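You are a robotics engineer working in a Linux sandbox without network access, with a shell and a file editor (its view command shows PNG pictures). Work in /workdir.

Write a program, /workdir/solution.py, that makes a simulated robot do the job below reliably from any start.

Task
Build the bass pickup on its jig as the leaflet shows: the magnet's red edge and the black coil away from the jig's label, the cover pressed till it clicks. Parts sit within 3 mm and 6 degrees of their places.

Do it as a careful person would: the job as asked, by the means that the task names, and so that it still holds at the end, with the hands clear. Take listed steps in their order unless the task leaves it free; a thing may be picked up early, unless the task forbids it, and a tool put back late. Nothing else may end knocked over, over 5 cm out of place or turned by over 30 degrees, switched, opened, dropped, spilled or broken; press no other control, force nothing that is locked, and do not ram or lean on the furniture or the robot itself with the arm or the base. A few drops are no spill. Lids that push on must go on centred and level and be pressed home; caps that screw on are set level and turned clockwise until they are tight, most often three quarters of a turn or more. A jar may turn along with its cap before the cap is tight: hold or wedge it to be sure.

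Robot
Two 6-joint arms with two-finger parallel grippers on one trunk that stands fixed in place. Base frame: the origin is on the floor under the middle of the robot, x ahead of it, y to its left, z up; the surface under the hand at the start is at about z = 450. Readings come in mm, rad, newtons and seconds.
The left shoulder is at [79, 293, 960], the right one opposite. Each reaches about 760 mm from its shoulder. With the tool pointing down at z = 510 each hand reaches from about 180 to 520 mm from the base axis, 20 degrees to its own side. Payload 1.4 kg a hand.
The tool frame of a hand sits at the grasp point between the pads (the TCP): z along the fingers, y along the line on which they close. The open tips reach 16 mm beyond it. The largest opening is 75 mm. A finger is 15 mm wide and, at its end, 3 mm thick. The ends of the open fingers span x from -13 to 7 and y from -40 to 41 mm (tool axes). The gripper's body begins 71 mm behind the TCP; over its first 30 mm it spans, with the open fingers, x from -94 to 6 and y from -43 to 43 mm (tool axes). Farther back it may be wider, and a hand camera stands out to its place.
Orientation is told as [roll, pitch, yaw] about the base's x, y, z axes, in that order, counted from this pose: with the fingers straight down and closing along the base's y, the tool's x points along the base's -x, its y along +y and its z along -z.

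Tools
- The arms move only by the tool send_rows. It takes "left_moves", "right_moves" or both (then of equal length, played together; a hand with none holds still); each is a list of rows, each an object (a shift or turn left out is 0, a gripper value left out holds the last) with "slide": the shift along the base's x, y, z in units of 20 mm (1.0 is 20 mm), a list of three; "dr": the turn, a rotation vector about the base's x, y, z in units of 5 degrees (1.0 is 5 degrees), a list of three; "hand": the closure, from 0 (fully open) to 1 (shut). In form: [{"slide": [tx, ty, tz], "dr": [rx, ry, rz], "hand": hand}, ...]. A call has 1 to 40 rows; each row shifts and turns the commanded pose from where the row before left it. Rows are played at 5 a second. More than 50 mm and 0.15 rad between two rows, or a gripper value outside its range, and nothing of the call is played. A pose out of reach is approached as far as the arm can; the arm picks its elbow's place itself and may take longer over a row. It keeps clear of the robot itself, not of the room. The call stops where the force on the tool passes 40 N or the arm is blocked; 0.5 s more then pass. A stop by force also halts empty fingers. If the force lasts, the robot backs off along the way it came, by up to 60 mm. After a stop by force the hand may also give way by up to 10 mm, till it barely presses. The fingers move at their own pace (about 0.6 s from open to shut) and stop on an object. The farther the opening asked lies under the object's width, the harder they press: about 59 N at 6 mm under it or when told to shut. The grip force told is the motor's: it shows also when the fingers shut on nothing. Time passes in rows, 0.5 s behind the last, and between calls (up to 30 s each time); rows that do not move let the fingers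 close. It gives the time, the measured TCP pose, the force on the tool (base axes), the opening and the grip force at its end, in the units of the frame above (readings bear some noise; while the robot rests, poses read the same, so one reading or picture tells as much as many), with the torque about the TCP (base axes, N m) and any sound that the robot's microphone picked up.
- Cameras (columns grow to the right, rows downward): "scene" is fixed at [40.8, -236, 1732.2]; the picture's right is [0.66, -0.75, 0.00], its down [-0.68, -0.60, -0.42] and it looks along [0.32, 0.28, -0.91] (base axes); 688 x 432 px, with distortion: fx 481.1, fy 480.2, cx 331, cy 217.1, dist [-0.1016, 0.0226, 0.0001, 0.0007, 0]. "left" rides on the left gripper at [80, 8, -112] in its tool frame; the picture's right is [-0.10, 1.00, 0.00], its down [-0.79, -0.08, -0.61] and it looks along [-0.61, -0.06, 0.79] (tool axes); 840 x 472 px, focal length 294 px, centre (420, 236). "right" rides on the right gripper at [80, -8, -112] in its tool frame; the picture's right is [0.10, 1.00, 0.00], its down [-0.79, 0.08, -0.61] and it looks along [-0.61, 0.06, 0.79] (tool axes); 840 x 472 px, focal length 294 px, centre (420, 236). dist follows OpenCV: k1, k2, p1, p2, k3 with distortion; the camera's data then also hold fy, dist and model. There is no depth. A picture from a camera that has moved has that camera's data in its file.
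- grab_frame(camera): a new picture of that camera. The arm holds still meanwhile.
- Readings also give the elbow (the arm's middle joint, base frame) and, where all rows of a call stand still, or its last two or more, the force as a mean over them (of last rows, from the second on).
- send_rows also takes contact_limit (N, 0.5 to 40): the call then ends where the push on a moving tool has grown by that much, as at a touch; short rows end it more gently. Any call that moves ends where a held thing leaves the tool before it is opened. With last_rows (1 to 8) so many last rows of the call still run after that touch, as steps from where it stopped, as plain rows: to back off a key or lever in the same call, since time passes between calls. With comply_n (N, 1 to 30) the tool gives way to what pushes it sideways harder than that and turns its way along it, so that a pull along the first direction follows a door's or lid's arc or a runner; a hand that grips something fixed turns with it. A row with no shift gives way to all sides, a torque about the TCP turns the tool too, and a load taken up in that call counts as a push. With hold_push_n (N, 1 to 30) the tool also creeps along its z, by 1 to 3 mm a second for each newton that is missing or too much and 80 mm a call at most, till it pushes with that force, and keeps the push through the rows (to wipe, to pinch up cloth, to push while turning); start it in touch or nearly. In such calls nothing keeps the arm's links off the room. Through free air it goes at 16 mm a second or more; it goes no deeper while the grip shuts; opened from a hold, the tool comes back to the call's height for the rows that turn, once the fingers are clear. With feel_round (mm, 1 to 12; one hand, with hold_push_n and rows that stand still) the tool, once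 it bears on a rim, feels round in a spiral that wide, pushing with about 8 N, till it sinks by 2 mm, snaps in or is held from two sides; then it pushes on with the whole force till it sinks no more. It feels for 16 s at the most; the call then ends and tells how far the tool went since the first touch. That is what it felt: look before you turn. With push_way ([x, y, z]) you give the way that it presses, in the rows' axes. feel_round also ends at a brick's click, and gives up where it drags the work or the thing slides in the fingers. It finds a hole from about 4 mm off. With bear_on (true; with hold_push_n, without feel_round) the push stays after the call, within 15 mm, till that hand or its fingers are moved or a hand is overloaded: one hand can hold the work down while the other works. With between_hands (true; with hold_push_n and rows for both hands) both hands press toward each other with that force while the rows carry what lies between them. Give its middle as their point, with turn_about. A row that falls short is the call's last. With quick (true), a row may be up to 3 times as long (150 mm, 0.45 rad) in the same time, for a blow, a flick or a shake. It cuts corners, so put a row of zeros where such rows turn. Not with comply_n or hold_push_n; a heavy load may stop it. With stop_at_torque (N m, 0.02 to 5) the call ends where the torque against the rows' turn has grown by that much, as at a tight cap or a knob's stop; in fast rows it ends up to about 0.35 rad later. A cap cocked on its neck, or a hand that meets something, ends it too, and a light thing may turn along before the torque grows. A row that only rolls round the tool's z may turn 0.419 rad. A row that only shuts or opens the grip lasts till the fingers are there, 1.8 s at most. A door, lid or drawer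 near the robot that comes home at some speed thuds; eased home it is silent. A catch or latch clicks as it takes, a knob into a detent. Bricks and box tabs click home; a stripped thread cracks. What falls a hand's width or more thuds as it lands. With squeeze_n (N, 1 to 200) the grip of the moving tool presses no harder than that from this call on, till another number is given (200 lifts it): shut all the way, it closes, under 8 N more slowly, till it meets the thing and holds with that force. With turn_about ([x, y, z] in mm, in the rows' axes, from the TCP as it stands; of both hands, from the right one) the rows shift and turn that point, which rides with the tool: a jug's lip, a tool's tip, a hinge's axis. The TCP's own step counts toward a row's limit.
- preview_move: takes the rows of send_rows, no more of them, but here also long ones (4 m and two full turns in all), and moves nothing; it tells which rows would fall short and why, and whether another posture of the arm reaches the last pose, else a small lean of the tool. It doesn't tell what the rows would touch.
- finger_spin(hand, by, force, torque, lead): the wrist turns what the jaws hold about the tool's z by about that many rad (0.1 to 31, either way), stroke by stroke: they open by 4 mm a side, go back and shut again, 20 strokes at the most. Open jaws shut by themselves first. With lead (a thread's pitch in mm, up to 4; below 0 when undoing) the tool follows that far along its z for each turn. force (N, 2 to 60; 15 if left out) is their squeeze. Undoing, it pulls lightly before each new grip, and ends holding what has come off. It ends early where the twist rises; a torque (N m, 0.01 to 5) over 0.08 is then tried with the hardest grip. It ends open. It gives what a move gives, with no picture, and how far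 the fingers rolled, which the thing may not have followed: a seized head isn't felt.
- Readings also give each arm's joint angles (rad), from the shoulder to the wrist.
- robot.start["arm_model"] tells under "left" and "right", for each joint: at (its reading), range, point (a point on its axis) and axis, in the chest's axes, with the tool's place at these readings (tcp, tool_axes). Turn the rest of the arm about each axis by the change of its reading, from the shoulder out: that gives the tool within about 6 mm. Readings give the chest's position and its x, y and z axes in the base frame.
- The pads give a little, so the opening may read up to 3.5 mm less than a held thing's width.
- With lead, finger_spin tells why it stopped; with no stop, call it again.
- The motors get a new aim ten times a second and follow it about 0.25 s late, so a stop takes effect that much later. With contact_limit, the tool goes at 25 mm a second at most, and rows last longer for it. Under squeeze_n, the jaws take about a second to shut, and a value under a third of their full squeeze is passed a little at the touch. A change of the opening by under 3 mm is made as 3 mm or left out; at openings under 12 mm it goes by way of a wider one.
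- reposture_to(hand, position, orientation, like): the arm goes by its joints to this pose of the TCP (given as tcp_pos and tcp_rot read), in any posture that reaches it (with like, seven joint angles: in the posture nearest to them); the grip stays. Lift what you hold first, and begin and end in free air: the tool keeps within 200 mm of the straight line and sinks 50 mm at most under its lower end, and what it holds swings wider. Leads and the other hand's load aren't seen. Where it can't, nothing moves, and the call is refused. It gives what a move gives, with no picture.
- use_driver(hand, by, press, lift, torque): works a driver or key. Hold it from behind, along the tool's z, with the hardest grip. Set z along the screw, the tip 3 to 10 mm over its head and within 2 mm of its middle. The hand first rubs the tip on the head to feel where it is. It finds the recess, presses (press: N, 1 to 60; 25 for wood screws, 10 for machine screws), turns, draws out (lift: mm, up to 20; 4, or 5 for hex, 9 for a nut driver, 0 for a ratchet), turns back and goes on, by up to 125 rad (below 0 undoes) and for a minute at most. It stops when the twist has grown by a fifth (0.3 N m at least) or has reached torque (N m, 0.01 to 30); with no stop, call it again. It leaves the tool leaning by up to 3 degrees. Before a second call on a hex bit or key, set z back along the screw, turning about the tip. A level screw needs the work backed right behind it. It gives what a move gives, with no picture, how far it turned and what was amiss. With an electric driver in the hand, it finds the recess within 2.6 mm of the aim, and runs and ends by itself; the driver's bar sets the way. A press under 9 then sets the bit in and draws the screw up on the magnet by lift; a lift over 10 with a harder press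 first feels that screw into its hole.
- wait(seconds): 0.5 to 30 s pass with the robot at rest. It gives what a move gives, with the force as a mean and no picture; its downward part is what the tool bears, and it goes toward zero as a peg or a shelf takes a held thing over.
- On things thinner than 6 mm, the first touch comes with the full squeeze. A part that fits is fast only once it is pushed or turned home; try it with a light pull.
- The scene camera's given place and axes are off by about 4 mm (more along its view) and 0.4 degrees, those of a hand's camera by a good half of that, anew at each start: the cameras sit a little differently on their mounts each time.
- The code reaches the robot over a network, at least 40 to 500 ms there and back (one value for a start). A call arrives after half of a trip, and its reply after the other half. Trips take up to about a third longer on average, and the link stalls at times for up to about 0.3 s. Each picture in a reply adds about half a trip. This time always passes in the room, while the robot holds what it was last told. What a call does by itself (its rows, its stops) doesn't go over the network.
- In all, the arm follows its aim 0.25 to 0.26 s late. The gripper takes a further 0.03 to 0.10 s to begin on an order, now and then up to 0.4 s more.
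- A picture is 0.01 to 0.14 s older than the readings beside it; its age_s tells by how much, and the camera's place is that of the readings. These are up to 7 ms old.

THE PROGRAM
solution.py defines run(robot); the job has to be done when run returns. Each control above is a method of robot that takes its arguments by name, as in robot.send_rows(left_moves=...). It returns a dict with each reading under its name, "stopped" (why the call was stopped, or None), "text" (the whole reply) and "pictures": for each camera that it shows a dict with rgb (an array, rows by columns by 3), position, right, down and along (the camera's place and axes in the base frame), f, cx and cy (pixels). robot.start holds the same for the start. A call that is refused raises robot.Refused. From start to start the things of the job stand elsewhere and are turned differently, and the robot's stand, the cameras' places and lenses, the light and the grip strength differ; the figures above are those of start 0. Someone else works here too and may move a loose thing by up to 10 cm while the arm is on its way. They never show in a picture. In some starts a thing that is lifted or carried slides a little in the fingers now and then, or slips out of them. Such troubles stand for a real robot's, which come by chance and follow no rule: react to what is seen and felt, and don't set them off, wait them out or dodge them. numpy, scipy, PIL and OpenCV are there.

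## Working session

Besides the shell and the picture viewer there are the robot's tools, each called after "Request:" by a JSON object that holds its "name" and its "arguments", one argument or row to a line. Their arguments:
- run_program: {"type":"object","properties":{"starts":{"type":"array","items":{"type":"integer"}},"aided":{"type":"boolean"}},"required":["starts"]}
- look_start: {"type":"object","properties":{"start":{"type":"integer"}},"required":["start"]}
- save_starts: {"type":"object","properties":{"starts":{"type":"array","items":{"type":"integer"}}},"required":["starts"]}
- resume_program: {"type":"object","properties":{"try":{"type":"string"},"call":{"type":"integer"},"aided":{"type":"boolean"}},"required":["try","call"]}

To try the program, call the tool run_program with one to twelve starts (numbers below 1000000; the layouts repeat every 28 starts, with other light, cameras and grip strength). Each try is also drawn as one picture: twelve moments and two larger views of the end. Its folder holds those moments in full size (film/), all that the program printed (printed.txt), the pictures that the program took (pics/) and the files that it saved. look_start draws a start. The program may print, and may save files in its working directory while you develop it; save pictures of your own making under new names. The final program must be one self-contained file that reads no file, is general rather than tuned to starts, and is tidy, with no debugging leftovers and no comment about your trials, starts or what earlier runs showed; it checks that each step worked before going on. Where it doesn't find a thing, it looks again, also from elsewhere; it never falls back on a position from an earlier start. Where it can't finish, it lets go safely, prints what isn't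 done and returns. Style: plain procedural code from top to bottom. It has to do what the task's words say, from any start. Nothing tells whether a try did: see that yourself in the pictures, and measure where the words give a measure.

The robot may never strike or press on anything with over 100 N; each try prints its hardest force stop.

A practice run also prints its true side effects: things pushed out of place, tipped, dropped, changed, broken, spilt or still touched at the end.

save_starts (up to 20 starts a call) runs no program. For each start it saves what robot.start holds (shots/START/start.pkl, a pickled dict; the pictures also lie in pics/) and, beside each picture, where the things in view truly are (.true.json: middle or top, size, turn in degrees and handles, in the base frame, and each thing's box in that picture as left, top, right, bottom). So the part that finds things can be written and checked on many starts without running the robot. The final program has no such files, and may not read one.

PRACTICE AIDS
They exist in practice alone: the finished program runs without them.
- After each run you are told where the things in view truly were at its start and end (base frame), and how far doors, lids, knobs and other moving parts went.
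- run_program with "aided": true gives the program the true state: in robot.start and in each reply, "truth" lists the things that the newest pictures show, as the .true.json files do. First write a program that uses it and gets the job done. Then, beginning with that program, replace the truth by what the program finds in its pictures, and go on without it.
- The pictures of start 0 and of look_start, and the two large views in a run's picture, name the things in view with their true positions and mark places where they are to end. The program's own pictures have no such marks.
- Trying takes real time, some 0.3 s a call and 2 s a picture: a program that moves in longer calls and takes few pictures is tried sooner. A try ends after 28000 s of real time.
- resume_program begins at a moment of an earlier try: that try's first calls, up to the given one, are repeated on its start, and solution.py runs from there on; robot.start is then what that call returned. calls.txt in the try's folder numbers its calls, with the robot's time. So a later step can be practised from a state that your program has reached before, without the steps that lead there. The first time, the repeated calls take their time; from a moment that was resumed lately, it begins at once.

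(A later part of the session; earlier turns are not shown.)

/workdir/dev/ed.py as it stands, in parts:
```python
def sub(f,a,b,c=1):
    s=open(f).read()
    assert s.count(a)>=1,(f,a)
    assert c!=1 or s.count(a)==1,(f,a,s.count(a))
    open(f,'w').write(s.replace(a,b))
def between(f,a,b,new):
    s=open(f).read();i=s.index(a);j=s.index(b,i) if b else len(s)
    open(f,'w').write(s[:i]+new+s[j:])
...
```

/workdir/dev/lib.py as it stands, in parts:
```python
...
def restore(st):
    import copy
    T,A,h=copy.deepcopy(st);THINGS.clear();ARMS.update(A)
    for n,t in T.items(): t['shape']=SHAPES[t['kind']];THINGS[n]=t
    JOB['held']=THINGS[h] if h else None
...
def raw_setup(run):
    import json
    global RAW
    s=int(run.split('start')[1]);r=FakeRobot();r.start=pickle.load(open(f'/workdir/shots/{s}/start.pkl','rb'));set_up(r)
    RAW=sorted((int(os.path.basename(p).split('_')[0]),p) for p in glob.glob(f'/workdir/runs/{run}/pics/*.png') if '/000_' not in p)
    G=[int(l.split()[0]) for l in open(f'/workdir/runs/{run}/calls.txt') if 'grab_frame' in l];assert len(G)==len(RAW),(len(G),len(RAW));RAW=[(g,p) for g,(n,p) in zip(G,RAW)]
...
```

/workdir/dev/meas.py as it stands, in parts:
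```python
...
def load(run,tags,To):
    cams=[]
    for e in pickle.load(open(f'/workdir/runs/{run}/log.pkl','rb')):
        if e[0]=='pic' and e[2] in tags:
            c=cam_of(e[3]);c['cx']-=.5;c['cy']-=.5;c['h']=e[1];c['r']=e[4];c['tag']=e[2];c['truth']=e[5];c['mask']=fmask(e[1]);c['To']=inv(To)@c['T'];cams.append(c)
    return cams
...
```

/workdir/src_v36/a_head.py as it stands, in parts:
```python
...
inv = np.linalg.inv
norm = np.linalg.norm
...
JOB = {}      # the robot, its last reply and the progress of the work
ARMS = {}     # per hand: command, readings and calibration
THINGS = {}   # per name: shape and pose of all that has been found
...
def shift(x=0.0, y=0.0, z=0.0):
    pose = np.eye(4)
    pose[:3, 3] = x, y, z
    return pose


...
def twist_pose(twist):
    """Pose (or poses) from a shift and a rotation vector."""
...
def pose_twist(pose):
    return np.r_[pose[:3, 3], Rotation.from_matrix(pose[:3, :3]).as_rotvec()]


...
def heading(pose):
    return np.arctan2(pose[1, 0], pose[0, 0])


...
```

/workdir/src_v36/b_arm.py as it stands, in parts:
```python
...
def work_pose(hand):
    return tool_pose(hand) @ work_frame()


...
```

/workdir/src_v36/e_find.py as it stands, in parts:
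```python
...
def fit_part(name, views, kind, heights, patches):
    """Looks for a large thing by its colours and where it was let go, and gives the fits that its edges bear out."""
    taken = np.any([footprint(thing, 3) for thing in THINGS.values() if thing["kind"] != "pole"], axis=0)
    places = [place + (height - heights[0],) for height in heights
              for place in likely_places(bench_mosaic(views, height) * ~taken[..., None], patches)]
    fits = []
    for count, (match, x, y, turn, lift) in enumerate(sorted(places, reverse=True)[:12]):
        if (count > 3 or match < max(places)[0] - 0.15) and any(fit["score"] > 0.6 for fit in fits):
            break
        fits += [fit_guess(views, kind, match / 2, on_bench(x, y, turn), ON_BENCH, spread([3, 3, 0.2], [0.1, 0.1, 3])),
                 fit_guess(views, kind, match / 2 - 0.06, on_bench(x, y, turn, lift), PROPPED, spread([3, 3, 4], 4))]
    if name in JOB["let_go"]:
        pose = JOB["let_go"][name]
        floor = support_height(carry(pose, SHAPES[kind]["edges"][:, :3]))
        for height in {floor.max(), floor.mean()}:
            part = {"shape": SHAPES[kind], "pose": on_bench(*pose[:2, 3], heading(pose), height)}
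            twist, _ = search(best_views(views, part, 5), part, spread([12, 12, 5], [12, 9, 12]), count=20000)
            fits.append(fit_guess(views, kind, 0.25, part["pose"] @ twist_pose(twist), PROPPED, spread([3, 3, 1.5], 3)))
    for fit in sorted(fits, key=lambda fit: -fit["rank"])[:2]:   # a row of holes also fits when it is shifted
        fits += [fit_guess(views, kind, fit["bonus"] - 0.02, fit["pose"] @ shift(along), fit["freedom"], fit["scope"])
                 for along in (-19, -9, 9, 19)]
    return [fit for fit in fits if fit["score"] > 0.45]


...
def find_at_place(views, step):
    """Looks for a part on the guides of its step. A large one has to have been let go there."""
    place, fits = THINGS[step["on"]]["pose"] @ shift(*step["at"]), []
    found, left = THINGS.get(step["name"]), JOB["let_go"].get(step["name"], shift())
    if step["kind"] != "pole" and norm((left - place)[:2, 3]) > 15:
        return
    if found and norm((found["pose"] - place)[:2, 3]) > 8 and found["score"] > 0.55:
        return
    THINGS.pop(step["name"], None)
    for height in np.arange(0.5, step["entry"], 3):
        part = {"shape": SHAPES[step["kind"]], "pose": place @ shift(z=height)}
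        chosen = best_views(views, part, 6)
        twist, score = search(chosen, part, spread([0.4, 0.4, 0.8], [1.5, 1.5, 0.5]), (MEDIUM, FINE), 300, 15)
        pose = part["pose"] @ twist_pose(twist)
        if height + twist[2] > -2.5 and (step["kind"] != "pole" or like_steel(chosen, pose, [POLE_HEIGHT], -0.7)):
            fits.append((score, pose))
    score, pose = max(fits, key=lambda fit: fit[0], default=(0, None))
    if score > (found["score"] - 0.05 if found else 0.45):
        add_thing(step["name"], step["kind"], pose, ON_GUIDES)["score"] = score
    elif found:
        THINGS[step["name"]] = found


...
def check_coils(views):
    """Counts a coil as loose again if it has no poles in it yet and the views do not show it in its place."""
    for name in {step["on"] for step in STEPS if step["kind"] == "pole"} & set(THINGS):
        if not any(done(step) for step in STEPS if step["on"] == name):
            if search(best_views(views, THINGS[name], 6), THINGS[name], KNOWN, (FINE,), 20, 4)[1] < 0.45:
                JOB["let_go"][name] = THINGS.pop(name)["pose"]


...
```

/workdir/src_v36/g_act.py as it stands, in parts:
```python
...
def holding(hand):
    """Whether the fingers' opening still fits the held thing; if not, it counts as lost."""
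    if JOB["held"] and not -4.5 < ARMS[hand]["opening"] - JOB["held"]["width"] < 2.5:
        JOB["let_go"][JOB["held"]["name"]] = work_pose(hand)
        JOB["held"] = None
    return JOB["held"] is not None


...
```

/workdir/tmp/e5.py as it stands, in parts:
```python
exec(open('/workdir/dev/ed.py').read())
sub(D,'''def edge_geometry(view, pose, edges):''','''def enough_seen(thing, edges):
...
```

```bash
cd /workdir; cat src/g_act.py src/h_job.py
```

```text
# ---------------------------------------------------------------- looking and handling

SURVEY = (   # for the left hand: x, y, z, yaw and lean
    (260, 270, 880, 0, -8), (260, 80, 880, 0, -8), (380, 90, 880, 0, -3), (380, 290, 880, 0, -5),
    (500, 290, 870, 0, 0), (530, 110, 870, -10, 15), (540, 230, 860, -80, 10), (420, 130, 910, -90, 0),
    (290, 130, 880, -80, 10), (430, 150, 870, 55, 0), (430, 60, 850, -90, 10), (420, 30, 840, -80, 30),
    (420, 40, 850, -20, 20), (400, 40, 880, 40, 15))
CARRY_Z = BENCH_Z + 56                      # everything on the bench is lower than this
HOVER = 4.0                                 # height over its guides at which a part is lined up
ENTRY_AIMS = (0, 0, 0.8, -0.8, 1.6, -1.6)   # along the line of sight, where the camera judges worst
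PRESENT = {"pole": 0.15}                    # the share of its edges that shows a thing to be there
IN_HAND = spread([0.5, 0.15, 1.0], [0.5, 2.0, 0.5])
SLIPPED = spread([2.5, 0.3, 2.5], [0.7, 5.0, 0.7])


def lowest_point(hand, tool):
    points = gripper_at(tool, ARMS[hand]["opening"])
    if JOB["held"]:
        corners = box_corners(JOB["held"]["shape"]["boxes"]).reshape(-1, 3)
        points = np.vstack([points, carry(tool @ JOB["held"]["grip"], corners)])
    return points[:, 2].min()


def raised(hand, tool):
    """The pose above this one at which the hand and its load clear everything."""
    return shift(z=max(CARRY_Z - lowest_point(hand, tool), 0)) @ tool


def swing_to(hand, pose, opening=None):
    """Moves over everything on the bench, evenly in the joints."""
    if lowest_point(hand, tool_pose(hand)) < CARRY_Z - 6:
        slide_to(hand, raised(hand, tool_pose(hand)), 8)
    ARMS[hand]["bias"] = np.zeros(6)
    here, there = true_joints(hand), joints_for(hand, pose)
    if np.isnan(there).any():
        return False
    count = 2 + int(max(1.6 * row_size(row_between(tool_at(hand, here), pose)), abs(there - here).max() / 0.1))
    path = np.linspace(here, there, count + 1)[1:]
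    higher = joints_for(hand, np.array([raised(hand, tool_at(hand, q)) for q in path]))
    return follow(hand, np.where(np.isnan(higher).any(1)[:, None], path, higher), opening)


def park(hand):
    swing_to(hand, hand_pose(270, SIDE[hand] * 420, 970, 0, 0), FULL_OPENING)


def use(hand):
    """Clears the other hand away."""
    for other in SIDE:
        if other != hand and tool_pose(other)[2, 3] < 950:
            park(other)


def take_view(hand):
    reply = JOB["robot"].grab_frame(camera=hand)
    listen(reply)
    return make_view(hand, reply["pictures"][hand])


def survey():
    """Tours the bench with both cameras, each time a little differently, and gives the views."""
    views = []
    for hand, side in SIDE.items():
        use(hand)
        for k, stop in enumerate(SURVEY):
            x, y, z, yaw, lean = stop + RNG.uniform(-1, 1, 5) * [10, 25, 5, 10, 3] * (JOB["setbacks"] > 0)
            swing_to(hand, hand_pose(x, side * y, z, rad(side * yaw), rad(lean)), FULL_OPENING * (k % 4 == 0))
            views.append(take_view(hand))
    return views


def near_things(view):
    return [thing for thing in THINGS.values()
            if thing is not JOB["held"] and norm(thing["pose"][:3, 3] - view["pose"][:3, 3]) < 380]


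def fit_held(view):
    """Measures how the held thing lies in the fingers, unless the camera is level with it."""
    held, tool, bias = JOB["held"], view["tool"], view["bias"]
    eye = carry(inv(held["first grip"]), camera_mount(view["hand"])[:3, 3])
    if held["kind"] != "pole" and eye[2] - held["shape"]["size"][2] < 0.2 * norm(eye):
        held.update(pose=tool @ held["grip"], score=0.0)
        return
    view["bias"] = np.zeros(6)
    place_view(view)
    inward = twist_map(inv(held["first grip"]))
    held.update(pose=view["tool"] @ held["grip"], prior=view["tool"] @ held["first grip"],
                spread=inward @ IN_HAND @ inward.T)
    twist, held["score"] = search([view], held, inward @ SLIPPED @ inward.T, (MEDIUM, FINE), 600, 20)
    held["pose"] = held["pose"] @ twist_pose(twist)
    adjust([view], [held], (2, 1.5, 1.5), looseness=1e-3)
    held["grip"] = inv(view["tool"]) @ held["pose"]
    view["bias"] = bias
    place_view(view)
    held["pose"] = tool @ held["grip"]


def look(hand, sought=None, scope=1.0):
    """Takes a picture and corrects by it the hand's pose, the held thing's and that of a sought thing.

    Gives the share of the sought thing's edges that the picture shows.
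    """
    view = JOB["view"] = take_view(hand)
    if JOB["held"]:
        fit_held(view)
    adjust([view], [thing for thing in near_things(view) if thing is not sought], (5, 3, 2, 1.5), looseness=3)
    score = 0.0
    if sought:
        twist, score = search([view], sought, sought["freedom"] * 0.1 * scope ** 2 + KNOWN, (MEDIUM, FINE), 900, 25)
        if score > PRESENT.get(sought["kind"], 0.45):
            sought["pose"] = sought["pose"] @ twist_pose(twist)
            sought["spread"] = sought["freedom"]
            adjust([view], near_things(view), (2, 1.5), looseness=3)
            settle(sought)
    ARMS[hand]["bias"] = view["bias"]
    if JOB["held"]:
        JOB["held"]["pose"] = view["tool"] @ JOB["held"]["grip"]
    return score


def still_there(hand, thing, scope=1.0):
    return look(hand, thing, scope) > PRESENT.get(thing["kind"], 0.45)


def holding(hand):
    """Whether the fingers' opening still fits the held thing; if not, it counts as lost."""
    if JOB["held"] and not -4.5 < ARMS[hand]["opening"] - JOB["held"]["width"] < 2.5:
        JOB["let_go"][JOB["held"]["name"]] = work_pose(hand)
        JOB["held"] = None
    return JOB["held"] is not None


def hover_over(hand, pose, height):
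    """Slides the work frame to this height over a pose, on the line that the shoulder takes down to it."""
    q = joints_for(hand, pose @ inv(work_frame()))
    if np.isnan(q).any():
        return False
    q[1] += height / joint_effects(hand, q)[1, 2]
    return slide_to(hand, tool_at(hand, q))


def line_up(hand, base, offset, hover, tolerance, slack):
    """Looks and nudges until the work frame hovers so high over a pose, on the line that the shoulder takes to it.

    The pose is an offset from a base thing. The tolerance holds across that line, the slack along it; both
    are eased from look to look. Tells whether they were met.
    """
    held = JOB["held"]
    span = 20 if not held else held["shape"]["size"][0] * (held["kind"] != "pole")
    blocked = 0
    for count in range(24):
        if held:
            look(hand)
        if blocked > 2 or not (holding(hand) if held else still_there(hand, base, 0.5)):
            return False
        goal, here = base["pose"] @ offset, work_pose(hand)
        turn = Rotation.from_matrix(goal[:3, :3] @ here[:3, :3].T).as_rotvec()
        effects = joint_effects(hand, true_joints(hand)) * [1, 1, 1, span] * STEERED[:, None]
        change = np.linalg.lstsq(effects.T, np.r_[(goal - here)[:3, 3], span * turn[2]], rcond=None)[0]
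        across = change[3:] @ effects[3:]
        across -= effects[1] * across[2] / effects[1, 2]
        miss, high, ease = norm(across[:2]) + abs(across[3]), (here - goal)[2, 3] - hover, 1.06 ** count
        trace(count, miss, high, turn, across)
        if miss > 9 or norm(turn[:2]) > rad(3.5) * ease:
            hover_over(hand, goal, hover)
        elif abs(high) > slack * ease:
            blocked += not dip(hand, high - np.sign(high)) and high > 0
        elif miss > tolerance * ease:
            needed = abs(change) * norm(effects, axis=1) > 0.35 * tolerance * ease
            nudge(hand, np.clip(change, -0.012, 0.012) * needed * WRIST)
        else:
            return True
    return False


def pick(thing, plan):
    """Looks at the thing, straddles it, looks again and grips it. Tells whether it is held."""
    hand, approach = plan["hand"], plan["approach"]
    thing["pose"] = plan["pose"]
    settle(thing)
    use(hand)
    if not swing_to(hand, raised(hand, thing["pose"] @ approach), plan["opening"]):
        return False
    if not still_there(hand, thing):
        return False
    top = carry(thing["pose"], box_corners(thing["shape"]["boxes"]).reshape(-1, 3))[:, 2].max()
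    for height, tolerance, slack in ((top + 5 - lowest_point(hand, thing["pose"] @ approach), plan["gap"] / 3, 3.5),
                                     (0, 1.2, 2.2 if thing["kind"] == "pole" else 1.4)):
        tool = shift(z=height) @ thing["pose"] @ approach
        slide_to(hand, tool)
        if not line_up(hand, thing, inv(thing["pose"]) @ tool @ work_frame(), 0, tolerance, slack):
            return False
    off = pose_twist(inv(work_pose(hand)) @ thing["pose"] @ approach @ work_frame())
    grip = work_frame() @ twist_pose(off * [1, 0, 1, 0, 1, 0]) @ inv(plan["grasp"] @ work_frame())
    set_fingers(hand, 0)
    thing.update({"grip": grip, "first grip": grip, "width": plan["width"], "hand": hand, "home": thing["pose"]})
    JOB["held"] = thing
    if holding(hand):
        slide_to(hand, raised(hand, tool_pose(hand)), 6)
    return holding(hand)


def height_over(hand, base, offset):
    """How high the held thing's underside is over its place."""
    return (inv(base["pose"] @ offset) @ work_pose(hand))[2, 3]


def tool_for(base, offset, height):
    return base["pose"] @ offset @ shift(z=height) @ inv(work_frame())


def lower_on(hand, base, offset, step):
    """Lines the held thing up over its guides and lowers it onto them. Tells whether it went on."""
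    entry = offset @ shift(z=step["entry"])
    return (hover_over(hand, base["pose"] @ entry, HOVER + 1)
            and line_up(hand, base, entry, HOVER, step["tolerance"], 2.7)
            and dip(hand, height_over(hand, base, entry) + 1.5))


def hook_on(hand, base, offset, step):
    """Hooks the held frame's far corner over its guide, draws it against the guide and lowers the rest.

    Tells whether it went on.
    """
    entry = offset @ shift(z=step["entry"])
    q, axes = joints_for(hand, tool_for(base, entry, 0)), (base["pose"] @ entry)[:2, :2]
    gripped = inv(work_frame())[:2, 3] / JOB["held"]["shape"]["size"][:2]
    corners = [np.array([i, j]) for i in BOTH for j in BOTH if gripped @ [i, j] < 0]
    corner = min(corners, key=lambda corner: abs(wrist_move(hand, q, axes @ corner * -9)[1] - 1))
    hooked = entry @ twist_pose([*4 * corner, 0, -corner[1] * rad(4.5), corner[0] * rad(2.7), 0])
    if not (hover_over(hand, base["pose"] @ hooked, 9) and line_up(hand, base, hooked, 8, step["tolerance"], 2.5)):
        return False
    beyond = base["pose"] @ entry @ shift(*-5 * corner)
    strokes = 1 + int(max(wrist_move(hand, q, axes @ corner * -9)[1], 0) / 3)
    for stroke in range(strokes, 1, -1):
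        dip(hand, height_over(hand, base, entry) - 2)
        draw(hand, (beyond - work_pose(hand))[:3, 3] / stroke)
    dip(hand, height_over(hand, base, entry) - 2)
    for _ in range(3):
        draw(hand, (beyond - work_pose(hand))[:3, 3])
        if dip(hand, height_over(hand, base, entry) + 1.5):
            return True
        dip(hand, -0.8)
    return False


def enter(hand, base, offset, step):
    """Sets the held thing on its guides and takes it down them. Tells whether it is seen to have gone down."""
    if not (hook_on if step["kind"] == "ring" else lower_on)(hand, base, offset, step):
        return False
    slide_to(hand, tool_for(base, offset, step["drop"] - 1.5), 2)
    look(hand)
    return holding(hand) and height_over(hand, base, offset) < (step["entry"] + step["drop"]) / 2 + 0.5


def let_go(hand, pose):
    """Opens the fingers as far as there is room, and lifts them away. The thing is expected to stay at the pose."""
    held = JOB["held"]
    openings = np.minimum(held["width"] + np.array([10, 7, 5]), FULL_OPENING)
    room = clearance(np.tile(shift(z=2) @ tool_pose(hand), (3, 1, 1)), openings, held)
    JOB["let_go"][held["name"]] = work_pose(hand)
    set_fingers(hand, openings[np.minimum(room, 1).argmax()])
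    JOB["held"] = None
    held.update(pose=pose, freedom=STANDING if held["kind"] == "pole" else ON_BENCH)
    settle(held)
    if is_on_edge(held):
        slide_to(hand, tool_pose(hand) @ shift(z=-25))
    slide_to(hand, raised(hand, tool_pose(hand)), 5)


def place(hand, offset, step):
    """Sets the held thing on the guides of its step and lets go. Tells whether it got there."""
    held, base = JOB["held"], THINGS[step["on"]]
    if not swing_to(hand, raised(hand, tool_for(base, offset, step["entry"] + 10))):
        return False
    for aside in ENTRY_AIMS:
        if not holding(hand):
            return False
        look(hand)
        if enter(hand, base, offset @ shift(*aside * held["grip"][0, :2]), step):
            let_go(hand, base["pose"] @ offset)
            return True
        if holding(hand):
            slide_to(hand, shift(z=step["entry"] + 12 - height_over(hand, base, offset)) @ tool_pose(hand))
    return False


def set_down(hand, spots):
    """Lays the held thing on the first spot that can be reached, or else on whatever is below it.

    Tells whether it lies on one of the spots.
    """
    for spot in spots:
        if holding(hand) and within_reach(hand, spot @ inv(work_frame())):
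            if swing_to(hand, raised(hand, spot @ inv(work_frame()))):
                look(hand)
                if holding(hand) and slide_to(hand, shift(z=-1.5) @ spot @ inv(work_frame())) and holding(hand):
                    let_go(hand, spot)
                    return True
    if holding(hand):
        dip(hand, lowest_point(hand, tool_pose(hand)) - BENCH_Z)
    if holding(hand):
        let_go(hand, work_pose(hand))
    return False


def push_home(thing, force):
    """Presses on the thing's highest part with shut fingertips. Gives the hand that did it, or None."""
    boxes = thing["shape"]["boxes"]
    boxes = boxes[(boxes[:, 3:5] - boxes[:, :2]).min(1) > 5]
    tops = np.c_[(boxes[:, :2] + boxes[:, 3:5]) / 2, boxes[:, 5]]
    spot = tops[carry(thing["pose"], tops)[:, 2].argmax()]
    offsets = [hand_pose(*spot, rad(yaw), rad(lean)) for yaw in range(0, 360, 15) for lean in range(-10, 31, 5)]
    options = []
    for hand in SIDE:
        for offset in offsets:
            tool = tool_for(thing, offset, 0)
            cost, q = pose_cost(hand, (shift(z=6) @ tool)[None], 0)[0], joints_for(hand, tool)
            if np.isfinite(cost) and not np.isnan(q).any():
                options.append((cost + abs(joint_effects(hand, q)[3:, 2]).max() / 20, hand, offset))
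    if not options:
        return None
    _, hand, offset = min(options, key=lambda option: option[0])
    use(hand)
    swing_to(hand, raised(hand, tool_for(thing, offset, 0)), 0)
    look(hand)
    if hover_over(hand, thing["pose"] @ offset, 8) and line_up(hand, thing, offset, 6, 1.5, 3):
        dip(hand, 10)
        press(hand, force)
    slide_to(hand, raised(hand, tool_pose(hand)), 5)
    set_fingers(hand, FULL_OPENING)
    return hand


# ---------------------------------------------------------------- the job

def parts_for(step):
    return loose_poles() if step["kind"] == "pole" else [THINGS[step["name"]]] if step["name"] in THINGS else []


def nearest_place(thing, step):
    """The pose that completes the step and is nearest to the thing's, and the twist from there to the thing."""
    places = THINGS[step["on"]]["pose"] @ places_for(step)
    place = min(places, key=lambda place: norm(pose_twist(inv(place) @ thing["pose"])[3:]))
    return place, pose_twist(inv(place) @ thing["pose"])


def on_guides(thing, step):
    off = nearest_place(thing, step)[1]
    return norm(off[:2]) < 3 and off[2] < step["entry"] + 2 and norm(off[3:]) < rad(15)


def seated(thing, step):
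    """Whether the thing is seen to lie in its place; if so, it is noted as built in."""
    off = nearest_place(thing, step)[1]
    if norm(off[:2]) > 2 or off[2] > (3.5 if step["kind"] == "pole" else 2.2) or norm(off[3:5]) > rad(3):
        return False
    if step["kind"] == "cover" and not JOB["clicked"]:
        return False
    del THINGS[thing["name"]]
    settle(add_thing(step["name"], step["kind"], THINGS[step["on"]]["pose"] @ shift(*step["at"]), KNOWN))
    THINGS[step["name"]]["loose"] = False
    return True


def inspect(hand, thing):
    """Looks how a thing lies on its guides. Tells whether it is there."""
    thing["freedom"] = ON_GUIDES
    there = still_there(hand, thing, 4)
    find_red_edge([JOB["view"]], thing)
    return there and not (thing["kind"] == "pole" and shows_copper(JOB["view"], thing["pose"]))


def fetch(step):
    """Picks up a part for the step, first of all one that is stuck there. Gives the hand that holds it, or None."""
    for thing in sorted(parts_for(step), key=lambda thing: not on_guides(thing, step)):
        plan = choose_grasp(thing, step)
        if plan and pick(thing, plan):
            return plan["hand"]
        note_miss(thing)
        if plan:
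            set_fingers(plan["hand"], plan["opening"])
            return None
    return None


def bring(step):
    """Sets a part on the guides of the step, with a change of grip if need be. Gives the part, or None."""
    for _ in range(4):
        hand = fetch(step)
        if not hand:
            return None
        thing = JOB["held"]
        JOB["clicked"] = False
        look(hand)
        offset = choose_place(hand, step)
        if offset is not None and place(hand, offset, step):
            return thing if inspect(hand, thing) else None
        if not (holding(hand) and set_down(hand, [*spots_for(hand, step)[0], thing["home"]])) or is_on_edge(thing):
            return None
    return None


def build_in(step):
    """Tries to carry out a step. Tells whether it is done.

    A part that is found on its guides is pressed home, or, if that has just been tried, taken off and set anew.
    """
    there = [thing for thing in parts_for(step) if on_guides(thing, step)]
    if there and seated(there[0], step):
        return True
    thing = there[0] if there and step["kind"] in PUSHES and JOB["pressed"] is not step else bring(step)
    JOB["pressed"] = None
    for _ in range(3):
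        if not thing or not on_guides(thing, step):
            return False
        if seated(thing, step):
            return True
        hand = step["kind"] in PUSHES and push_home(thing, PUSHES[step["kind"]])
        JOB["pressed"] = step
        if not (hand and inspect(hand, thing)):
            return False
    return seated(thing, step)


def recover():
    """After a move that was refused or could not be worked out, lays down what is held."""
    reset_commands()
    if JOB["held"]:
        set_down(JOB["held"]["hand"], [JOB["held"]["home"]])


def run(robot):
    set_up(robot)
    for hand in SIDE:
        park(hand)
    known, fewest_left = False, len(STEPS)
    while steps_left() and JOB["setbacks"] < 7:
        try:
            known = (known or find_everything(survey())) and build_in(steps_left()[0])
        except (robot.Refused, ValueError) as error:
            print("Interrupted:", error)
            known = False
            recover()
        JOB["setbacks"] = 0 if len(steps_left()) < fewest_left else JOB["setbacks"] + 1
        fewest_left = min(fewest_left, len(steps_left()))
    for hand in SIDE:
        park(hand)
    if steps_left():
        print("Not done:", ", ".join(step["name"] for step in steps_left()))
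```

```bash
cd /workdir; cat dev/hooks.py; cat dev/tip_test.py; cat dev/lib.py; cat dev/ed.py; cat build.sh; cat tmp/t106.py; cat tmp/reg.py; cat dev/events.sh
```

```text
# ======== dev hooks
import pickle as _pk, traceback as _tb, copy as _cp, time as _tm, resource as _rs
np.set_printoptions(precision=2,suppress=True,linewidth=200);cv2.setNumThreads(1)
_E=[None,-1];_OUT=[];_FL={}
def _p(*a):
    _OUT.append(f"{JOB['reply']['time_s']:5.0f} "+' '.join(f'{x:.2f}' if isinstance(x,float) else str(x) for x in a))
def _d(t): return np.r_[t[:3],np.degrees(t[3:])].round(1)
def _snap(): return {n:{k:v for k,v in t.items() if k!='shape'} for n,t in THINGS.items()},_cp.deepcopy(ARMS),JOB['held'] and JOB['held']['name']
def _wrap(name,after=None,before=None):
    f=globals()[name]
    def g(*a,**k):
        b=before(*a,**k) if before else None
        r=f(*a,**k)
        if after: after(r,b,*a,**k)
        return r
    globals()[name]=g
def _flush():
    if 'f' not in _FL: _FL['f']=open('log.pkl','wb')
    if _E[0]: _pk.dump(_E[0],_FL['f']);_FL['f'].flush()
    open('out.txt','w').write('\n'.join(_OUT)+'\n')
_make=make_view
def make_view(hand,picture):
    _flush();_E[1]+=1
    if JOB['reply']['time_s']>3000 or JOB['setbacks']>3: raise SystemExit('capped')
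    _E[0]=dict(hand=hand,pic={k:v for k,v in picture.items() if k!='rgb'},state=_snap(),t=JOB['reply']['time_s'],job=_cp.deepcopy({k:v for k,v in JOB.items() if k in('misses','let_go','setbacks')}))
    return _make(hand,picture)
def _look(r,b,hand,sought=None,scope=1.0):
    _E[0].update(after=_snap(),sought=sought and sought['name'],scope=scope,score=r);h=JOB['held']
    _p(f'  look#{_E[1]}','dtool',_d(pose_twist(inv(b[0])@tool_pose(hand)))[:3],*(('score',float(r),'moved',_d(pose_twist(inv(b[1])@sought['pose']))) if sought else ()),
       *(('held',float(h['score']),_d(pose_twist(h['grip']@inv(h['first grip'])))) if h else ()))
_wrap('look',_look,lambda hand,sought=None,scope=1:(tool_pose(hand),sought and sought['pose']))
def _survey(r,b,views):
    _E[0].update(after=_snap(),survey=True,bare=JOB.get('bare'))
    _p(f'SURVEY#{_E[1]}',r,' '.join(f"{n[:7]}:{t['score']:.2f}"+'^'*int(t['freedom'] is PROPPED or t['freedom'] is FALLEN) for n,t in THINGS.items() if 'score' in t and (t['loose'] or n=='rest')))
    bi=[t for t in THINGS.values() if not t['loose'] and t['kind'] in GRIPS]
    if bi: _p(' built',' '.join(f"{t['kind']}:{search(best_views(views,t,6),t,KNOWN,(FINE,),20,4)[1]:.2f}" for t in bi))
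_wrap('find_everything',_survey)
_wrap('find_at_place',lambda r,b,views,step:step['name'] in THINGS and THINGS[step['name']]['freedom'] is ON_GUIDES and _p(' at place',b,float(THINGS[step['name']]['score']),_d(nearest_place(THINGS[step['name']],step)[1])),lambda views,step:step['name'] in THINGS and (THINGS[step['name']]['score'].round(2),_d(nearest_place(THINGS[step['name']],step)[1])))
def _desc(T): return f"({T[0,3]:.0f},{T[1,3]:.0f}) yaw{np.degrees(np.arctan2(-T[0,1],T[1,1])):.0f} lean{np.degrees(np.arcsin(-T[2,0])):.0f}"
_wrap('choose_grasp',lambda r,b,thing,step:_p('PLAN',thing['name'],'EDGE'*is_on_edge(thing)+'FALLEN'*(thing['freedom'] is FALLEN),*((r['hand'],float(r['cost']),_desc(r['pose']@r['approach']),'tip',carry(r['grasp'],[.6,0,16]).round(),'skew',np.degrees(norm(pose_twist(inv(r['grasp'])@r['approach'])[3:])).round(),'open',round(r['opening'])) if r else ('none',))))
_wrap('choose_place',lambda r,b,hand,step:_p(' to',None if r is None else (step['on'],True,_desc(THINGS[step['on']]['pose']@r@inv(JOB['held']['grip'])))))
_wrap('set_down',lambda r,b,hand,spots:_p(' SETDOWN',r,len(spots),b['pose'][:3,3],_desc(b['pose']@inv(b['grip']))),lambda *a:JOB['held'])
_wrap('pick',lambda r,b,thing,plan:_p(' pick',r,'open',ARMS[plan['hand']]['opening'],'off',_d(pose_twist(thing['grip']@plan['grasp'])) if r else ''))
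_wrap('enter',lambda r,b,hand,base,offset,step:_p('  enter',r,*((_d(pose_twist(inv(base['pose']@offset)@work_pose(hand))),JOB['reply'][hand+'_wrist_force']) if JOB['held'] else ())),lambda hand,base,offset,step:_FL.update(place=base['pose']@offset))
_wrap('dip',lambda r,b,hand,depth:_p('  dip',r,float(depth),(work_pose(hand)-b)[:3,3],JOB['reply'][hand+'_wrist_force']),lambda hand,depth:work_pose(hand))
_wrap('draw',lambda r,b,hand,way:_p('  draw',b,'->',_d(pose_twist(inv(_FL['place'])@work_pose(hand))),JOB['reply'][hand+'_wrist_force']),lambda hand,way:_d(pose_twist(inv(_FL['place'])@work_pose(hand))))
_wrap('press',lambda r,b,hand,force:_p('  press',JOB['clicked'],(work_pose(hand)-b)[:3,3],_desc(b),*[f'{f[2]:.0f}N:{p[2]-b[2,3]:.1f}' for f,p in _F[-12:]]),lambda hand,force:(_F.clear(),work_pose(hand))[1])
_F=[]
def trace(count,miss,high,turn,across): _OUT[-1]+=f' | {count} miss {miss:.1f} high {high:.1f} tilt {np.degrees(norm(turn[:2])):.1f}'
_pv={}
def _wr(r,b,hand,tool,opening=None):
    if not r: _p('  refused',hand,_desc(tool),_pv.get('t','')[20:110])
_wrap('within_reach',_wr)
_wrap('place',lambda r,b,*a:_p(' place',r))
_wrap('seated',lambda r,b,thing,step:_p(' SEATED',step['name'],r,b),lambda thing,step:_d(nearest_place(thing,step)[1]))
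_wrap('holding',lambda r,b,hand:b and not r and _p(' LOST',b['name'],ARMS[hand]['opening'],JOB['let_go'][b['name']][:3,3]),lambda hand:JOB['held'])
_wrap('reset_commands',None,lambda:JOB['reply']['time_s']>3 and _p('  !!CUT',JOB['reply']['stopped']))
def _snd(r,b,hand,*a,**k):
    _F.append((JOB['reply'][hand+'_wrist_force'],work_pose(hand)[:3,3].round(1).tolist()))
    for l in JOB['reply']['text'].split('\n'):
        if not l.startswith(('left','right','chest','time','stop')) and l.strip(): _p('  >>',l)
_wrap('play',_snd)
_wrap('recover',None,lambda:_OUT.append('RECOVER '+_tb.format_exc()))
_wrap('find_red_edge',lambda r,b,views,thing:thing['kind']=='magnet' and _p('  red flipped' if b is not thing['pose'] else '  red ok',np.array([np.median([tones_at(v,carry(thing['pose'],line((-30,y,8),(30,y,8))[:,:3]))@[1,-1,0] for v in views]) for y in(-4.2,4.2)])),lambda views,thing:thing['pose'])
_run=run
def run(robot):
    t0=_tm.time();pm=robot.preview_move
    def pv(**k):
        r=pm(**k);_pv['t']=r['text'];return r
    try: robot.preview_move=pv
    except Exception: pass
    try: _run(robot)
    except (Exception,SystemExit): _OUT.append(_tb.format_exc())
    _flush()
    print('real',round(_tm.time()-t0),'cpu',round(_tm.process_time()),'MB',_rs.getrusage(0).ru_maxrss//1000,'seated',sum(map(done,STEPS)),'surveys',sum('SURVEY' in l for l in _OUT),'misses',sum('enter False' in l for l in _OUT),'lost',sum('LOST' in l for l in _OUT),_OUT[-1][-150:] if 'Traceback' in _OUT[-1] else '')


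# ======== dev test: tip a part onto its edge once, then let the job recover
_bring=bring
def _target(): return ('magnet','magnet','cream coil','black coil')[int(abs(JOB['robot'].start['left_tcp_pos'][0])*10)%4]
def bring(step):
    if step['name']==_target() and not _FL.get('dropped'):
        hand=fetch(step)
        if not hand: return None
        _FL['dropped']=1
        held=JOB['held'];look(hand);spots,crowd=free_spots(held);hy,top=held['shape']['size'][1:];best=[]
        for y in (-hy,hy):
            tipped=shift(y=y)@spin(0,-np.sign(y)*rad(68))@shift(y=-y)
            for lift in (1,4,7,10,14,18,22):
                tools=shift(z=lift)@spots@tipped@inv(held['grip'])
                c=pose_cost(hand,tools,held['width']+8,held)+crowd+lift/2
                best+=[(c[k],tools[k],lift) for k in np.argsort(c)[:3] if np.isfinite(c[k])]
        for c,tool,lift in sorted(best,key=lambda b:b[0]):
            if within_reach(hand,tool):
                swing_to(hand,raised(hand,tool));slide_to(hand,tool)
                JOB['let_go'][held['name']]=work_pose(hand);_p('TIPPED',held['name'],lift,work_pose(hand)[:3,3])
                set_fingers(hand,held['width']+8);JOB['held']=None
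                slide_to(hand,tool_pose(hand)@shift(z=-25));slide_to(hand,raised(hand,tool_pose(hand)),5)
                return None
        set_down(hand,[held['home']]);raise SystemExit('no tip pose')
    return _bring(step)
_build=build_in
def build_in(step):
    r=_build(step)
    if r and step['name']==_target(): raise SystemExit('recovered')
    return r
# dev: loads src parts into one namespace
import glob,pickle,sys,time,os
def load_src(ns,upto='z'):
    for f in sorted(glob.glob('/workdir/src/*.py')):
        if os.path.basename(f)[0]<=upto: exec(compile(open(f).read(),f,'exec'),ns)
load_src(globals())
np.set_printoptions(precision=2,suppress=True,linewidth=170)
class FakeRobot:
    Refused=KeyError
    def reposture_to(s,**k): raise KeyError
    def preview_move(s,**k): return {'text':''}
def load_survey(run):
    out,st,cams=pickle.load(open(f'/workdir/runs/{run}/survey.pkl','rb'))
    r=FakeRobot();r.start=dict(st,pictures=cams);set_up(r)
    for o in out: o['pic']['rgb']=cv2.imdecode(o['pic']['rgb'],1)
    return out
def survey_views(run):
    out=load_survey(run);V=[]
    for o in out:
        a=ARMS[o['hand']];a['q']=o['q'];a['opening']=o['opening']
        v=make_view(o['hand'],o['pic']);v['tag']=o['tag'];V.append(v)
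    return V
def truth(start):
    import json
    T=[]
    for f in glob.glob(f'/workdir/shots/{start%28}/**/*.true.json',recursive=True):
        d=json.load(open(f));d=d if isinstance(d,list) else d['things']
        for t in d:
            if not any(t['name']==u['name'] and t['centre']==u['centre'] for u in T): T.append(t)
    return T
def overlay(view,things=None,sc=1,crop=None,mask=True,r=1):
    im=view['rgb'][...,::-1].copy();o=np.zeros(2)
    if mask:
        e=cv2.morphologyEx(view['free'].astype(np.uint8),cv2.MORPH_GRADIENT,np.ones((2,2)));im[e>0]=(0,255,0)
    if crop is not None:
        o=np.clip(np.array(crop[:2])-np.array(crop[2:])/2,0,np.array(im.shape[1::-1])-crop[2:]).astype(int);im=im[o[1]:o[1]+crop[3],o[0]:o[0]+crop[2]]
    im=cv2.resize(im,None,fx=sc,fy=sc,interpolation=cv2.INTER_CUBIC if sc>=1 else cv2.INTER_AREA)
    for t in (THINGS.values() if things is None else things):
        e=visible_edges(view,t)
        for p in project(view,carry(t['pose'],e[:,:3])): cv2.circle(im,tuple((((p-o+.5)*sc-.5)*16).astype(int).tolist()),int(12*r),(255,0,255),-1,cv2.LINE_AA,4)
    return im
def montage(ims,nc,out='/workdir/tmp/a.png'):
    ims=list(ims)
    while len(ims)%nc: ims.append(ims[0]*0)
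    cv2.imwrite(out,np.vstack([np.hstack(ims[i:i+nc]) for i in range(0,len(ims),nc)]))
def calibrated(run,tag='cal'):
    V=survey_views(run);T,E,B=pickle.load(open(f'/workdir/tmp/{tag}_{run}.pkl','rb'))
    for n,t in T.items(): t['shape']=SHAPES[t['kind']];THINGS[n]=t
    for h in SIDE: ARMS[h]['errors']=E[h]
    for v,b in zip(V,B): v['bias']=b;place_view(v)
    return V
def save_cal(run,V,tag='cal'): pickle.dump((dict(THINGS),{h:ARMS[h]['errors'] for h in SIDE},[v['bias'] for v in V]),open(f'/workdir/tmp/{tag}_{run}.pkl','wb'))
def ortho_img(V,pose,hx,hy,z,res=.33,grid=10):
    G=np.stack(np.meshgrid(np.arange(-hx,hx,res),np.arange(hy,-hy,-res),[z],indexing='xy'),-1)[:,:,0];G=carry(pose,G)
    A=0;W=1e-9
    for v in V:
        p=project(v,G).astype(np.float32);w=sample(v['free'],p)*(200/norm(G-v['pose'][:3,3],axis=2))**6
        A=A+w[...,None]*tones(v,cv2.remap(v['rgb'],p[...,0],p[...,1],1));W=W+w
    im=np.clip(np.exp(A/W[...,None])*135-10,0,255).astype(np.uint8)[...,::-1].copy()
    for x in np.arange(-200,201,grid):
        for y in np.arange(-200,201,grid): cv2.circle(im,(int((x+hx)/res),int((hy-y)/res)),1 if x or y else 3,(255,0,255),-1)
    return im
TN={'base plate':'plate','bar magnet':'magnet','black coil':'black coil','cream coil':'cream coil','mounting ring':'ring','pickup cover':'cover'}
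def centre(t): return carry(t['pose'],[0,0,{'plate':9.5}.get(t['kind'],t['shape']['size'][2]/2)])
def tilt(t): return np.degrees(np.arccos(t['pose'][2,2]))
def truth_frame(run):
    TT=truth(int(run.split('start')[1]));T={TN[t['name']]:t for t in TT if t['name'] in TN and TN[t['name']] in THINGS}
    B=np.array([centre(THINGS[n])[:2] for n in T]);A=np.array([T[n]['centre'][:2] for n in T])
    a,b=A-A.mean(0),B-B.mean(0);th=np.arctan2((a[:,0]*b[:,1]-a[:,1]*b[:,0]).sum(),(a*b).sum())
    G=shift(*B.mean(0))@spin(2,th)@shift(*-A.mean(0))
    return G,[dict(t,centre=carry(G,t['centre'])) for t in TT]
def load_log(run):
    global LOG,PICS
    f=open(f'/workdir/runs/{run}/log.pkl','rb');LOG=[]
    try:
        while 1: LOG.append(pickle.load(f))
    except (EOFError,pickle.UnpicklingError): pass
    if isinstance(LOG[0],tuple): LOG=LOG[0][0]
    for e in LOG: e['pic'].pop('rgb',0)
    PICS=sorted((p for p in glob.glob(f'/workdir/runs/{run}/pics/*.png') if '/000_' not in p),key=lambda p:int(os.path.basename(p).split('_')[0]))
    JOB.update(held=None,misses=[],clicked=False,robot=None,lost={},setbacks=0);return LOG,None
def restore(st):
    import copy
    T,A,h=copy.deepcopy(st);THINGS.clear();ARMS.update(A)
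    for n,t in T.items(): t['shape']=SHAPES[t['kind']];THINGS[n]=t
    JOB['held']=THINGS[h] if h else None
def log_view(k,after=True):
    e=LOG[k];restore(e['after'] if after and 'after' in e and 'survey' not in e else e['state'])
    v=make_view(e['hand'],dict(e['pic'],rgb=cv2.imread(PICS[k])[...,::-1].copy()))
    if JOB['held']: JOB['held']['pose']=v['tool']@JOB['held']['grip']
    return v
def show(run,ks,nc=2,sc=2,size=(420,280),c=(420,170),**kw):
    load_log(run);ims=[]
    for k in ks:
        im=overlay(log_view(k),sc=sc,crop=c+size,**kw);cv2.putText(im,str(k),(5,25),0,.8,(0,255,255),2);ims.append(im)
    montage(ims,nc)

def trace(*a): pass
def trace2(step,score,pose,n): print(f"{score:.2f}@{nearest_place({'pose':pose},step)[1][2]:.0f}:{n}",end='\n' if nearest_place({'pose':pose},step)[1][2]>17.3 else ' ')
def log_survey(run,last=27,redo=True):
    L,_=load_log(run);V=[log_view(k,False) for k in range(last-27,last+1)]
    JOB.update(L[last].get('job',{'let_go':{}}))
    if redo:
        find_everything(V)
        print(' '.join(f"{n[:7]}:{t['score']:.2f}"+'^'*int(t['freedom'] is PROPPED or t['freedom'] is FALLEN) for n,t in THINGS.items() if 'score' in t and (t['loose'] or n=='rest')))
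    return V
def log_state(run,last):
    load_log(run);restore(LOG[last]['after']);JOB.update(bare=LOG[last]['bare'],robot=FakeRobot(),let_go={},misses=[],setbacks=0)
def desc(T): return f"({T[0,3]:.0f},{T[1,3]:.0f}) yaw{np.degrees(np.arctan2(-T[0,1],T[1,1])):.0f} lean{np.degrees(np.arcsin(-T[2,0])):.0f}"
def plan_text(r): return r and f"{r['hand']} {r['cost']:.1f} {desc(r['pose']@r['approach'])} tip {carry(r['grasp'],[.6,0,16]).round()} skew {np.degrees(norm(pose_twist(inv(r['grasp'])@r['approach'])[3:])):.0f} open {r['opening']:.0f}"
def step_named(n): return next(s for s in STEPS if s['name']==n)
def top_view(run,last,sc=2.4):
    load_log(run);A=LOG[last]['after'][1];V=[]
    for k in range(last-27,last+1):
        v=log_view(k,False)
        for h in SIDE: ARMS[h]['errors']=A[h]['errors']
        place_view(v);V.append(v)
    restore(LOG[last]['after'])
    m=bench_mosaic(V,12);im=cv2.resize(np.clip(np.exp(m)*135-10,0,255).astype(np.uint8)[...,::-1],None,fx=sc,fy=sc)
    for t in THINGS.values():
        for c in box_corners(t['shape']['boxes']):
            if t['kind']!='leaflet': cv2.polylines(im,[cv2.convexHull(((cell_of(carry(t['pose'],c))+.5)*sc).astype(np.int32))],1,(255,0,255) if t['loose'] else (0,200,0),1)
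    return im[::-1,::-1]
def raw_setup(run):
    import json
    global RAW
    s=int(run.split('start')[1]);r=FakeRobot();r.start=pickle.load(open(f'/workdir/shots/{s}/start.pkl','rb'));set_up(r)
    RAW=sorted((int(os.path.basename(p).split('_')[0]),p) for p in glob.glob(f'/workdir/runs/{run}/pics/*.png') if '/000_' not in p)
    G=[int(l.split()[0]) for l in open(f'/workdir/runs/{run}/calls.txt') if 'grab_frame' in l];assert len(G)==len(RAW),(len(G),len(RAW));RAW=[(g,p) for g,(n,p) in zip(G,RAW)]
def raw_view(p,opening):
    import json
    hand=p[:-4].split('_')[-1];pic=json.load(open(p[:-4]+'.json'));pic['rgb']=cv2.imread(p)[...,::-1].copy()
    a=ARMS[hand];a['q']=joints_for(hand,camera_pose(pic)@inv(a['mount']),True);a['opening']=opening;a['bias']=np.zeros(6)
    return make_view(hand,pic)
def raw_survey(last):
    P=[p for n,p in RAW if n<=last][-28:]
    return [raw_view(p,75.*((k%14)%4==0)) for k,p in enumerate(P)]
def mark_built(names):
    for s in STEPS:
        if s['name'] in names:
            THINGS.pop(s['name'],None)
            settle(add_thing(s['name'],s['kind'],THINGS[s['on']]['pose']@shift(*s['at']),KNOWN));THINGS[s['name']]['loose']=False
def listing(): return ' | '.join(f"{n[:7]} {t['kind'][-4:] if is_on_edge(t) else ''}{t['score']:.2f}"+'^'*int(t['freedom'] is PROPPED or t['freedom'] is FALLEN)+f" {centre(t).round().astype(int)}" for n,t in THINGS.items() if 'score' in t and (t['loose'] or n=='rest'))
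def crops(V,c,things,n=6,sc=2,size=(210,165),nc=3):
    ims=[];c=np.array(c,float)
    for v in V:
        p=project(v,c[None])[0];d=norm(v['pose'][:3,3]-c)
        if 30<p[0]<810 and 20<p[1]<450 and sample(v['free'],p[None].astype(np.float32))[0]>0.5: ims.append((d,overlay(v,things,sc=sc,crop=(p[0],p[1])+size,mask=False)))
    montage([i for d,i in sorted(ims,key=lambda x:x[0])][:n],nc)
def sub(f,a,b,c=1):
    s=open(f).read()
    assert s.count(a)>=1,(f,a)
    assert c!=1 or s.count(a)==1,(f,a,s.count(a))
    open(f,'w').write(s.replace(a,b))
def between(f,a,b,new):
    s=open(f).read();i=s.index(a);j=s.index(b,i) if b else len(s)
    open(f,'w').write(s[:i]+new+s[j:])
A,B,C,D,F,P,G,J,H=['/workdir/'+x for x in 'src/a_head.py src/b_arm.py src/c_shapes.py src/d_vision.py src/e_find.py src/f_plan.py src/g_act.py src/h_job.py dev/hooks.py'.split()]
cd /workdir
if [ "$1" = final ]; then cat src/*.py | grep -v '^ *trace(' > solution.py; else cat src/*.py dev/hooks.py > solution.py; fi
python -m py_compile solution.py && wc -l solution.py
exec(open('/workdir/dev/lib.py').read())
raw_setup('036_start106')
restore(pickle.load(open('tmp/s106.pkl','rb')))
mark_built(['plate','magnet'])
JOB['let_go']={'plate':THINGS['plate']['pose'],'magnet':THINGS['magnet']['pose'],'cream coil':on_bench(375,-80,rad(-90),58)}
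_fp=fit_part
def fit_part(name,views,kind,heights,patches):
    r=_fp(name,views,kind,heights,patches)
    if name in('cream coil','cover'):
        for f in sorted(r,key=lambda f:-f['rank'])[:3]: print('  ',name,kind,round(f['rank'],2),round(f['score'],2),f['pose'][:3,3].round(),np.degrees(heading(f['pose'])).round(),tilt(f).round())
    return r
for last in (194,262,320):
    V=raw_survey(last);find_everything(V);print(last,listing())
    if 'cream coil' in THINGS: print(plan_text(choose_grasp(THINGS['cream coil'],step_named('cream coil'))))
crops(V,(385,-80,769),[t for t in THINGS.values() if t['loose']])
exec(open('/workdir/dev/lib.py').read())
import re
cv2.setNumThreads(1)
_fg=fit_guess;LOW=[]
def find_part2(name,views):
    _fpart(name,views)
    if name in THINGS:
        t=THINGS[name];pts=carry(t['pose'],t['shape']['edges'][:,:3])
        LOW.append((name,round(max(in_sight(v,pts,t).mean() for v in best_views(views,t,5)),2)))
_fpart=find_part;find_part=find_part2
for run in sys.argv[1:]:
    for l in open(f'/workdir/runs/{run}/out.txt'):
        m=re.search(r'SURVEY#(\d+)',l)
        if not m: continue
        last=int(m[1]);LOW.clear()
        L,_=load_log(run);V=[log_view(k,False) for k in range(last-27,last+1)]
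        JOB.update(L[last].get('job',{'let_go':{}}));find_everything(V)
        old=L[last]['after'][0]
        d={n:round(float(norm(t['pose'][:3,3]-old[n]['pose'][:3,3])),1) if n in old else 'new' for n,t in THINGS.items() if t['kind']!='pole'}
        print(run,last,'diff',{n:x for n,x in d.items() if x=='new' or x>2},'gone',[n for n in old if n not in THINGS and 'pole' not in n],'min sight',min(LOW,key=lambda x:x[1],default=None),flush=True)
for d in /workdir/runs/$1_start*; do echo "=== ${d##*_}: $(grep -c 'enter False' $d/out.txt) misses"; grep -E "SURVEY#([3-9][0-9]|[0-9]{3})|LOST|pick False|SETDOWN False|place False|SEATED [^c].*False|SEATED c[^o].*False|at place|PLAN.*(EDGE|none)|CUT|RECOVER|press False|thud|  red flipped" $d/out.txt | sed 's/pole [0-9]://g' | cut -c1-140; done
```

```bash
cd /workdir; cat > tmp/e1.py <<'EOF'
exec(open('/workdir/dev/ed.py').read())
between(G,'def holding(hand):','def hover_over','''def holding(hand):
    """Whether the fingers' opening still fits the held thing. If not, it has fallen on the last of the way."""
    held = JOB["held"]
    if held and not -4.5 < ARMS[hand]["opening"] - held["width"] < 2.5:
        back = pose_twist(inv(work_pose(hand)) @ held["pose"])
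        length = norm(back[:3]) + 1
        trail = np.outer(np.arange(0, min(length, 100), 22) / length, back)
        JOB["let_go"][held["name"]] = work_pose(hand) @ twist_pose(trail)
        JOB["held"] = None
    return JOB["held"] is not None


''')
sub(G,'''    JOB["let_go"][held["name"]] = work_pose(hand)
    set_fingers''','''    JOB["let_go"][held["name"]] = [work_pose(hand)]
    set_fingers''')
sub(F,'JOB["let_go"][name] = THINGS.pop(name)["pose"]','JOB["let_go"][name] = [THINGS.pop(name)["pose"]]')
sub(F,'''    if name in JOB["let_go"]:
        pose = JOB["let_go"][name]
        floor''','''    for pose in JOB["let_go"].get(name, []):
        floor''')
sub(F,'''    found, left = THINGS.get(step["name"]), JOB["let_go"].get(step["name"], shift())
    if step["kind"] != "pole" and norm((left - place)[:2, 3]) > 15:
''','''    found, left = THINGS.get(step["name"]), JOB["let_go"].get(step["name"], [])
    if step["kind"] != "pole" and all(norm((pose - place)[:2, 3]) > 15 for pose in left):
''')
sub(H,"JOB['let_go'][b['name']][:3,3]","JOB['let_go'][b['name']][0][:3,3],len(JOB['let_go'][b['name']])")
sub('/workdir/dev/lib.py',"    JOB.update(L[last].get('job',{'let_go':{}}))\n","    JOB.update(L[last].get('job',{'let_go':{}}));JOB['let_go']={n:np.reshape(p,(-1,4,4)) for n,p in JOB['let_go'].items()}\n")
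sub('/workdir/tmp/reg.py',"JOB.update(L[last].get('job',{'let_go':{}}));","JOB.update(L[last].get('job',{'let_go':{}}));JOB['let_go']={n:np.reshape(p,(-1,4,4)) for n,p in JOB['let_go'].items()};")
EOF
python tmp/e1.py
grep -n "" runs/036_start106/calls.txt | sed -n 120,150p | cut -c1-200
python - <<'EOF'
exec(open('/workdir/dev/lib.py').read())
raw_setup('036_start106')
restore(pickle.load(open('tmp/s106.pkl','rb')))
for n,t in THINGS.items(): print(n,t['pose'][:3,3].round(),np.degrees(heading(t['pose'])).round())
EOF
```

```text
120:120 284.2 s send_rows
121:121 287.5 s send_rows
122:122 287.7 s grab_frame
123:123 292.9 s preview_move
124:124 296.7 s send_rows
125:125 296.9 s grab_frame
126:126 302.1 s send_rows
127:127 302.3 s grab_frame
128:128 306.0 s send_rows
129:129 306.2 s grab_frame
130:130 309.1 s send_rows
131:131 313.0 s send_rows
132:132 313.2 s grab_frame
133:133 314.1 s preview_move
134:134 317.0 s send_rows
135:135 317.9 s reposture_to
136:136 318.8 s reposture_to
137:137 324.1 s send_rows
138:138 327.3 s send_rows
139:139 327.5 s grab_frame
140:140 330.9 s send_rows
141:141 331.1 s grab_frame
142:142 334.1 s send_rows
143:143 334.4 s grab_frame
144:144 337.6 s send_rows
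145:145 337.8 s grab_frame
146:146 341.5 s send_rows
147:147 341.7 s grab_frame
148:148 344.9 s send_rows
149:149 345.1 s grab_frame
150:150 350.0 s send_rows
jig [473. -98. 740.] -91.0
rack [503.  67. 740.] -1.0
cover [ 396. -117.  740.] 92.0
ring [ 563. -103.  740.] 84.0
cream coil [307. -86. 740.] 87.0
black coil [ 475. -271.  740.] 65.0
magnet [ 314. -305.  740.] 77.0
plate [329.  67. 745.] 67.0
rest [346.  -4. 740.] 89.0
leaflet [701. -98. 740.] -5.0
pole 1 [662.  93. 740.] 0.0
pole 2 [ 641. -123.  740.] 0.0
pole 3 [609.  77. 740.] 0.0
pole 4 [ 334. -199.  740.] 0.0
pole 5 [ 297. -182.  740.] 0.0
pole 6 [520. 141. 740.] -0.0
pole 7 [581. 164. 740.] -0.0
pole 8 [417. 117. 740.] -0.0
```

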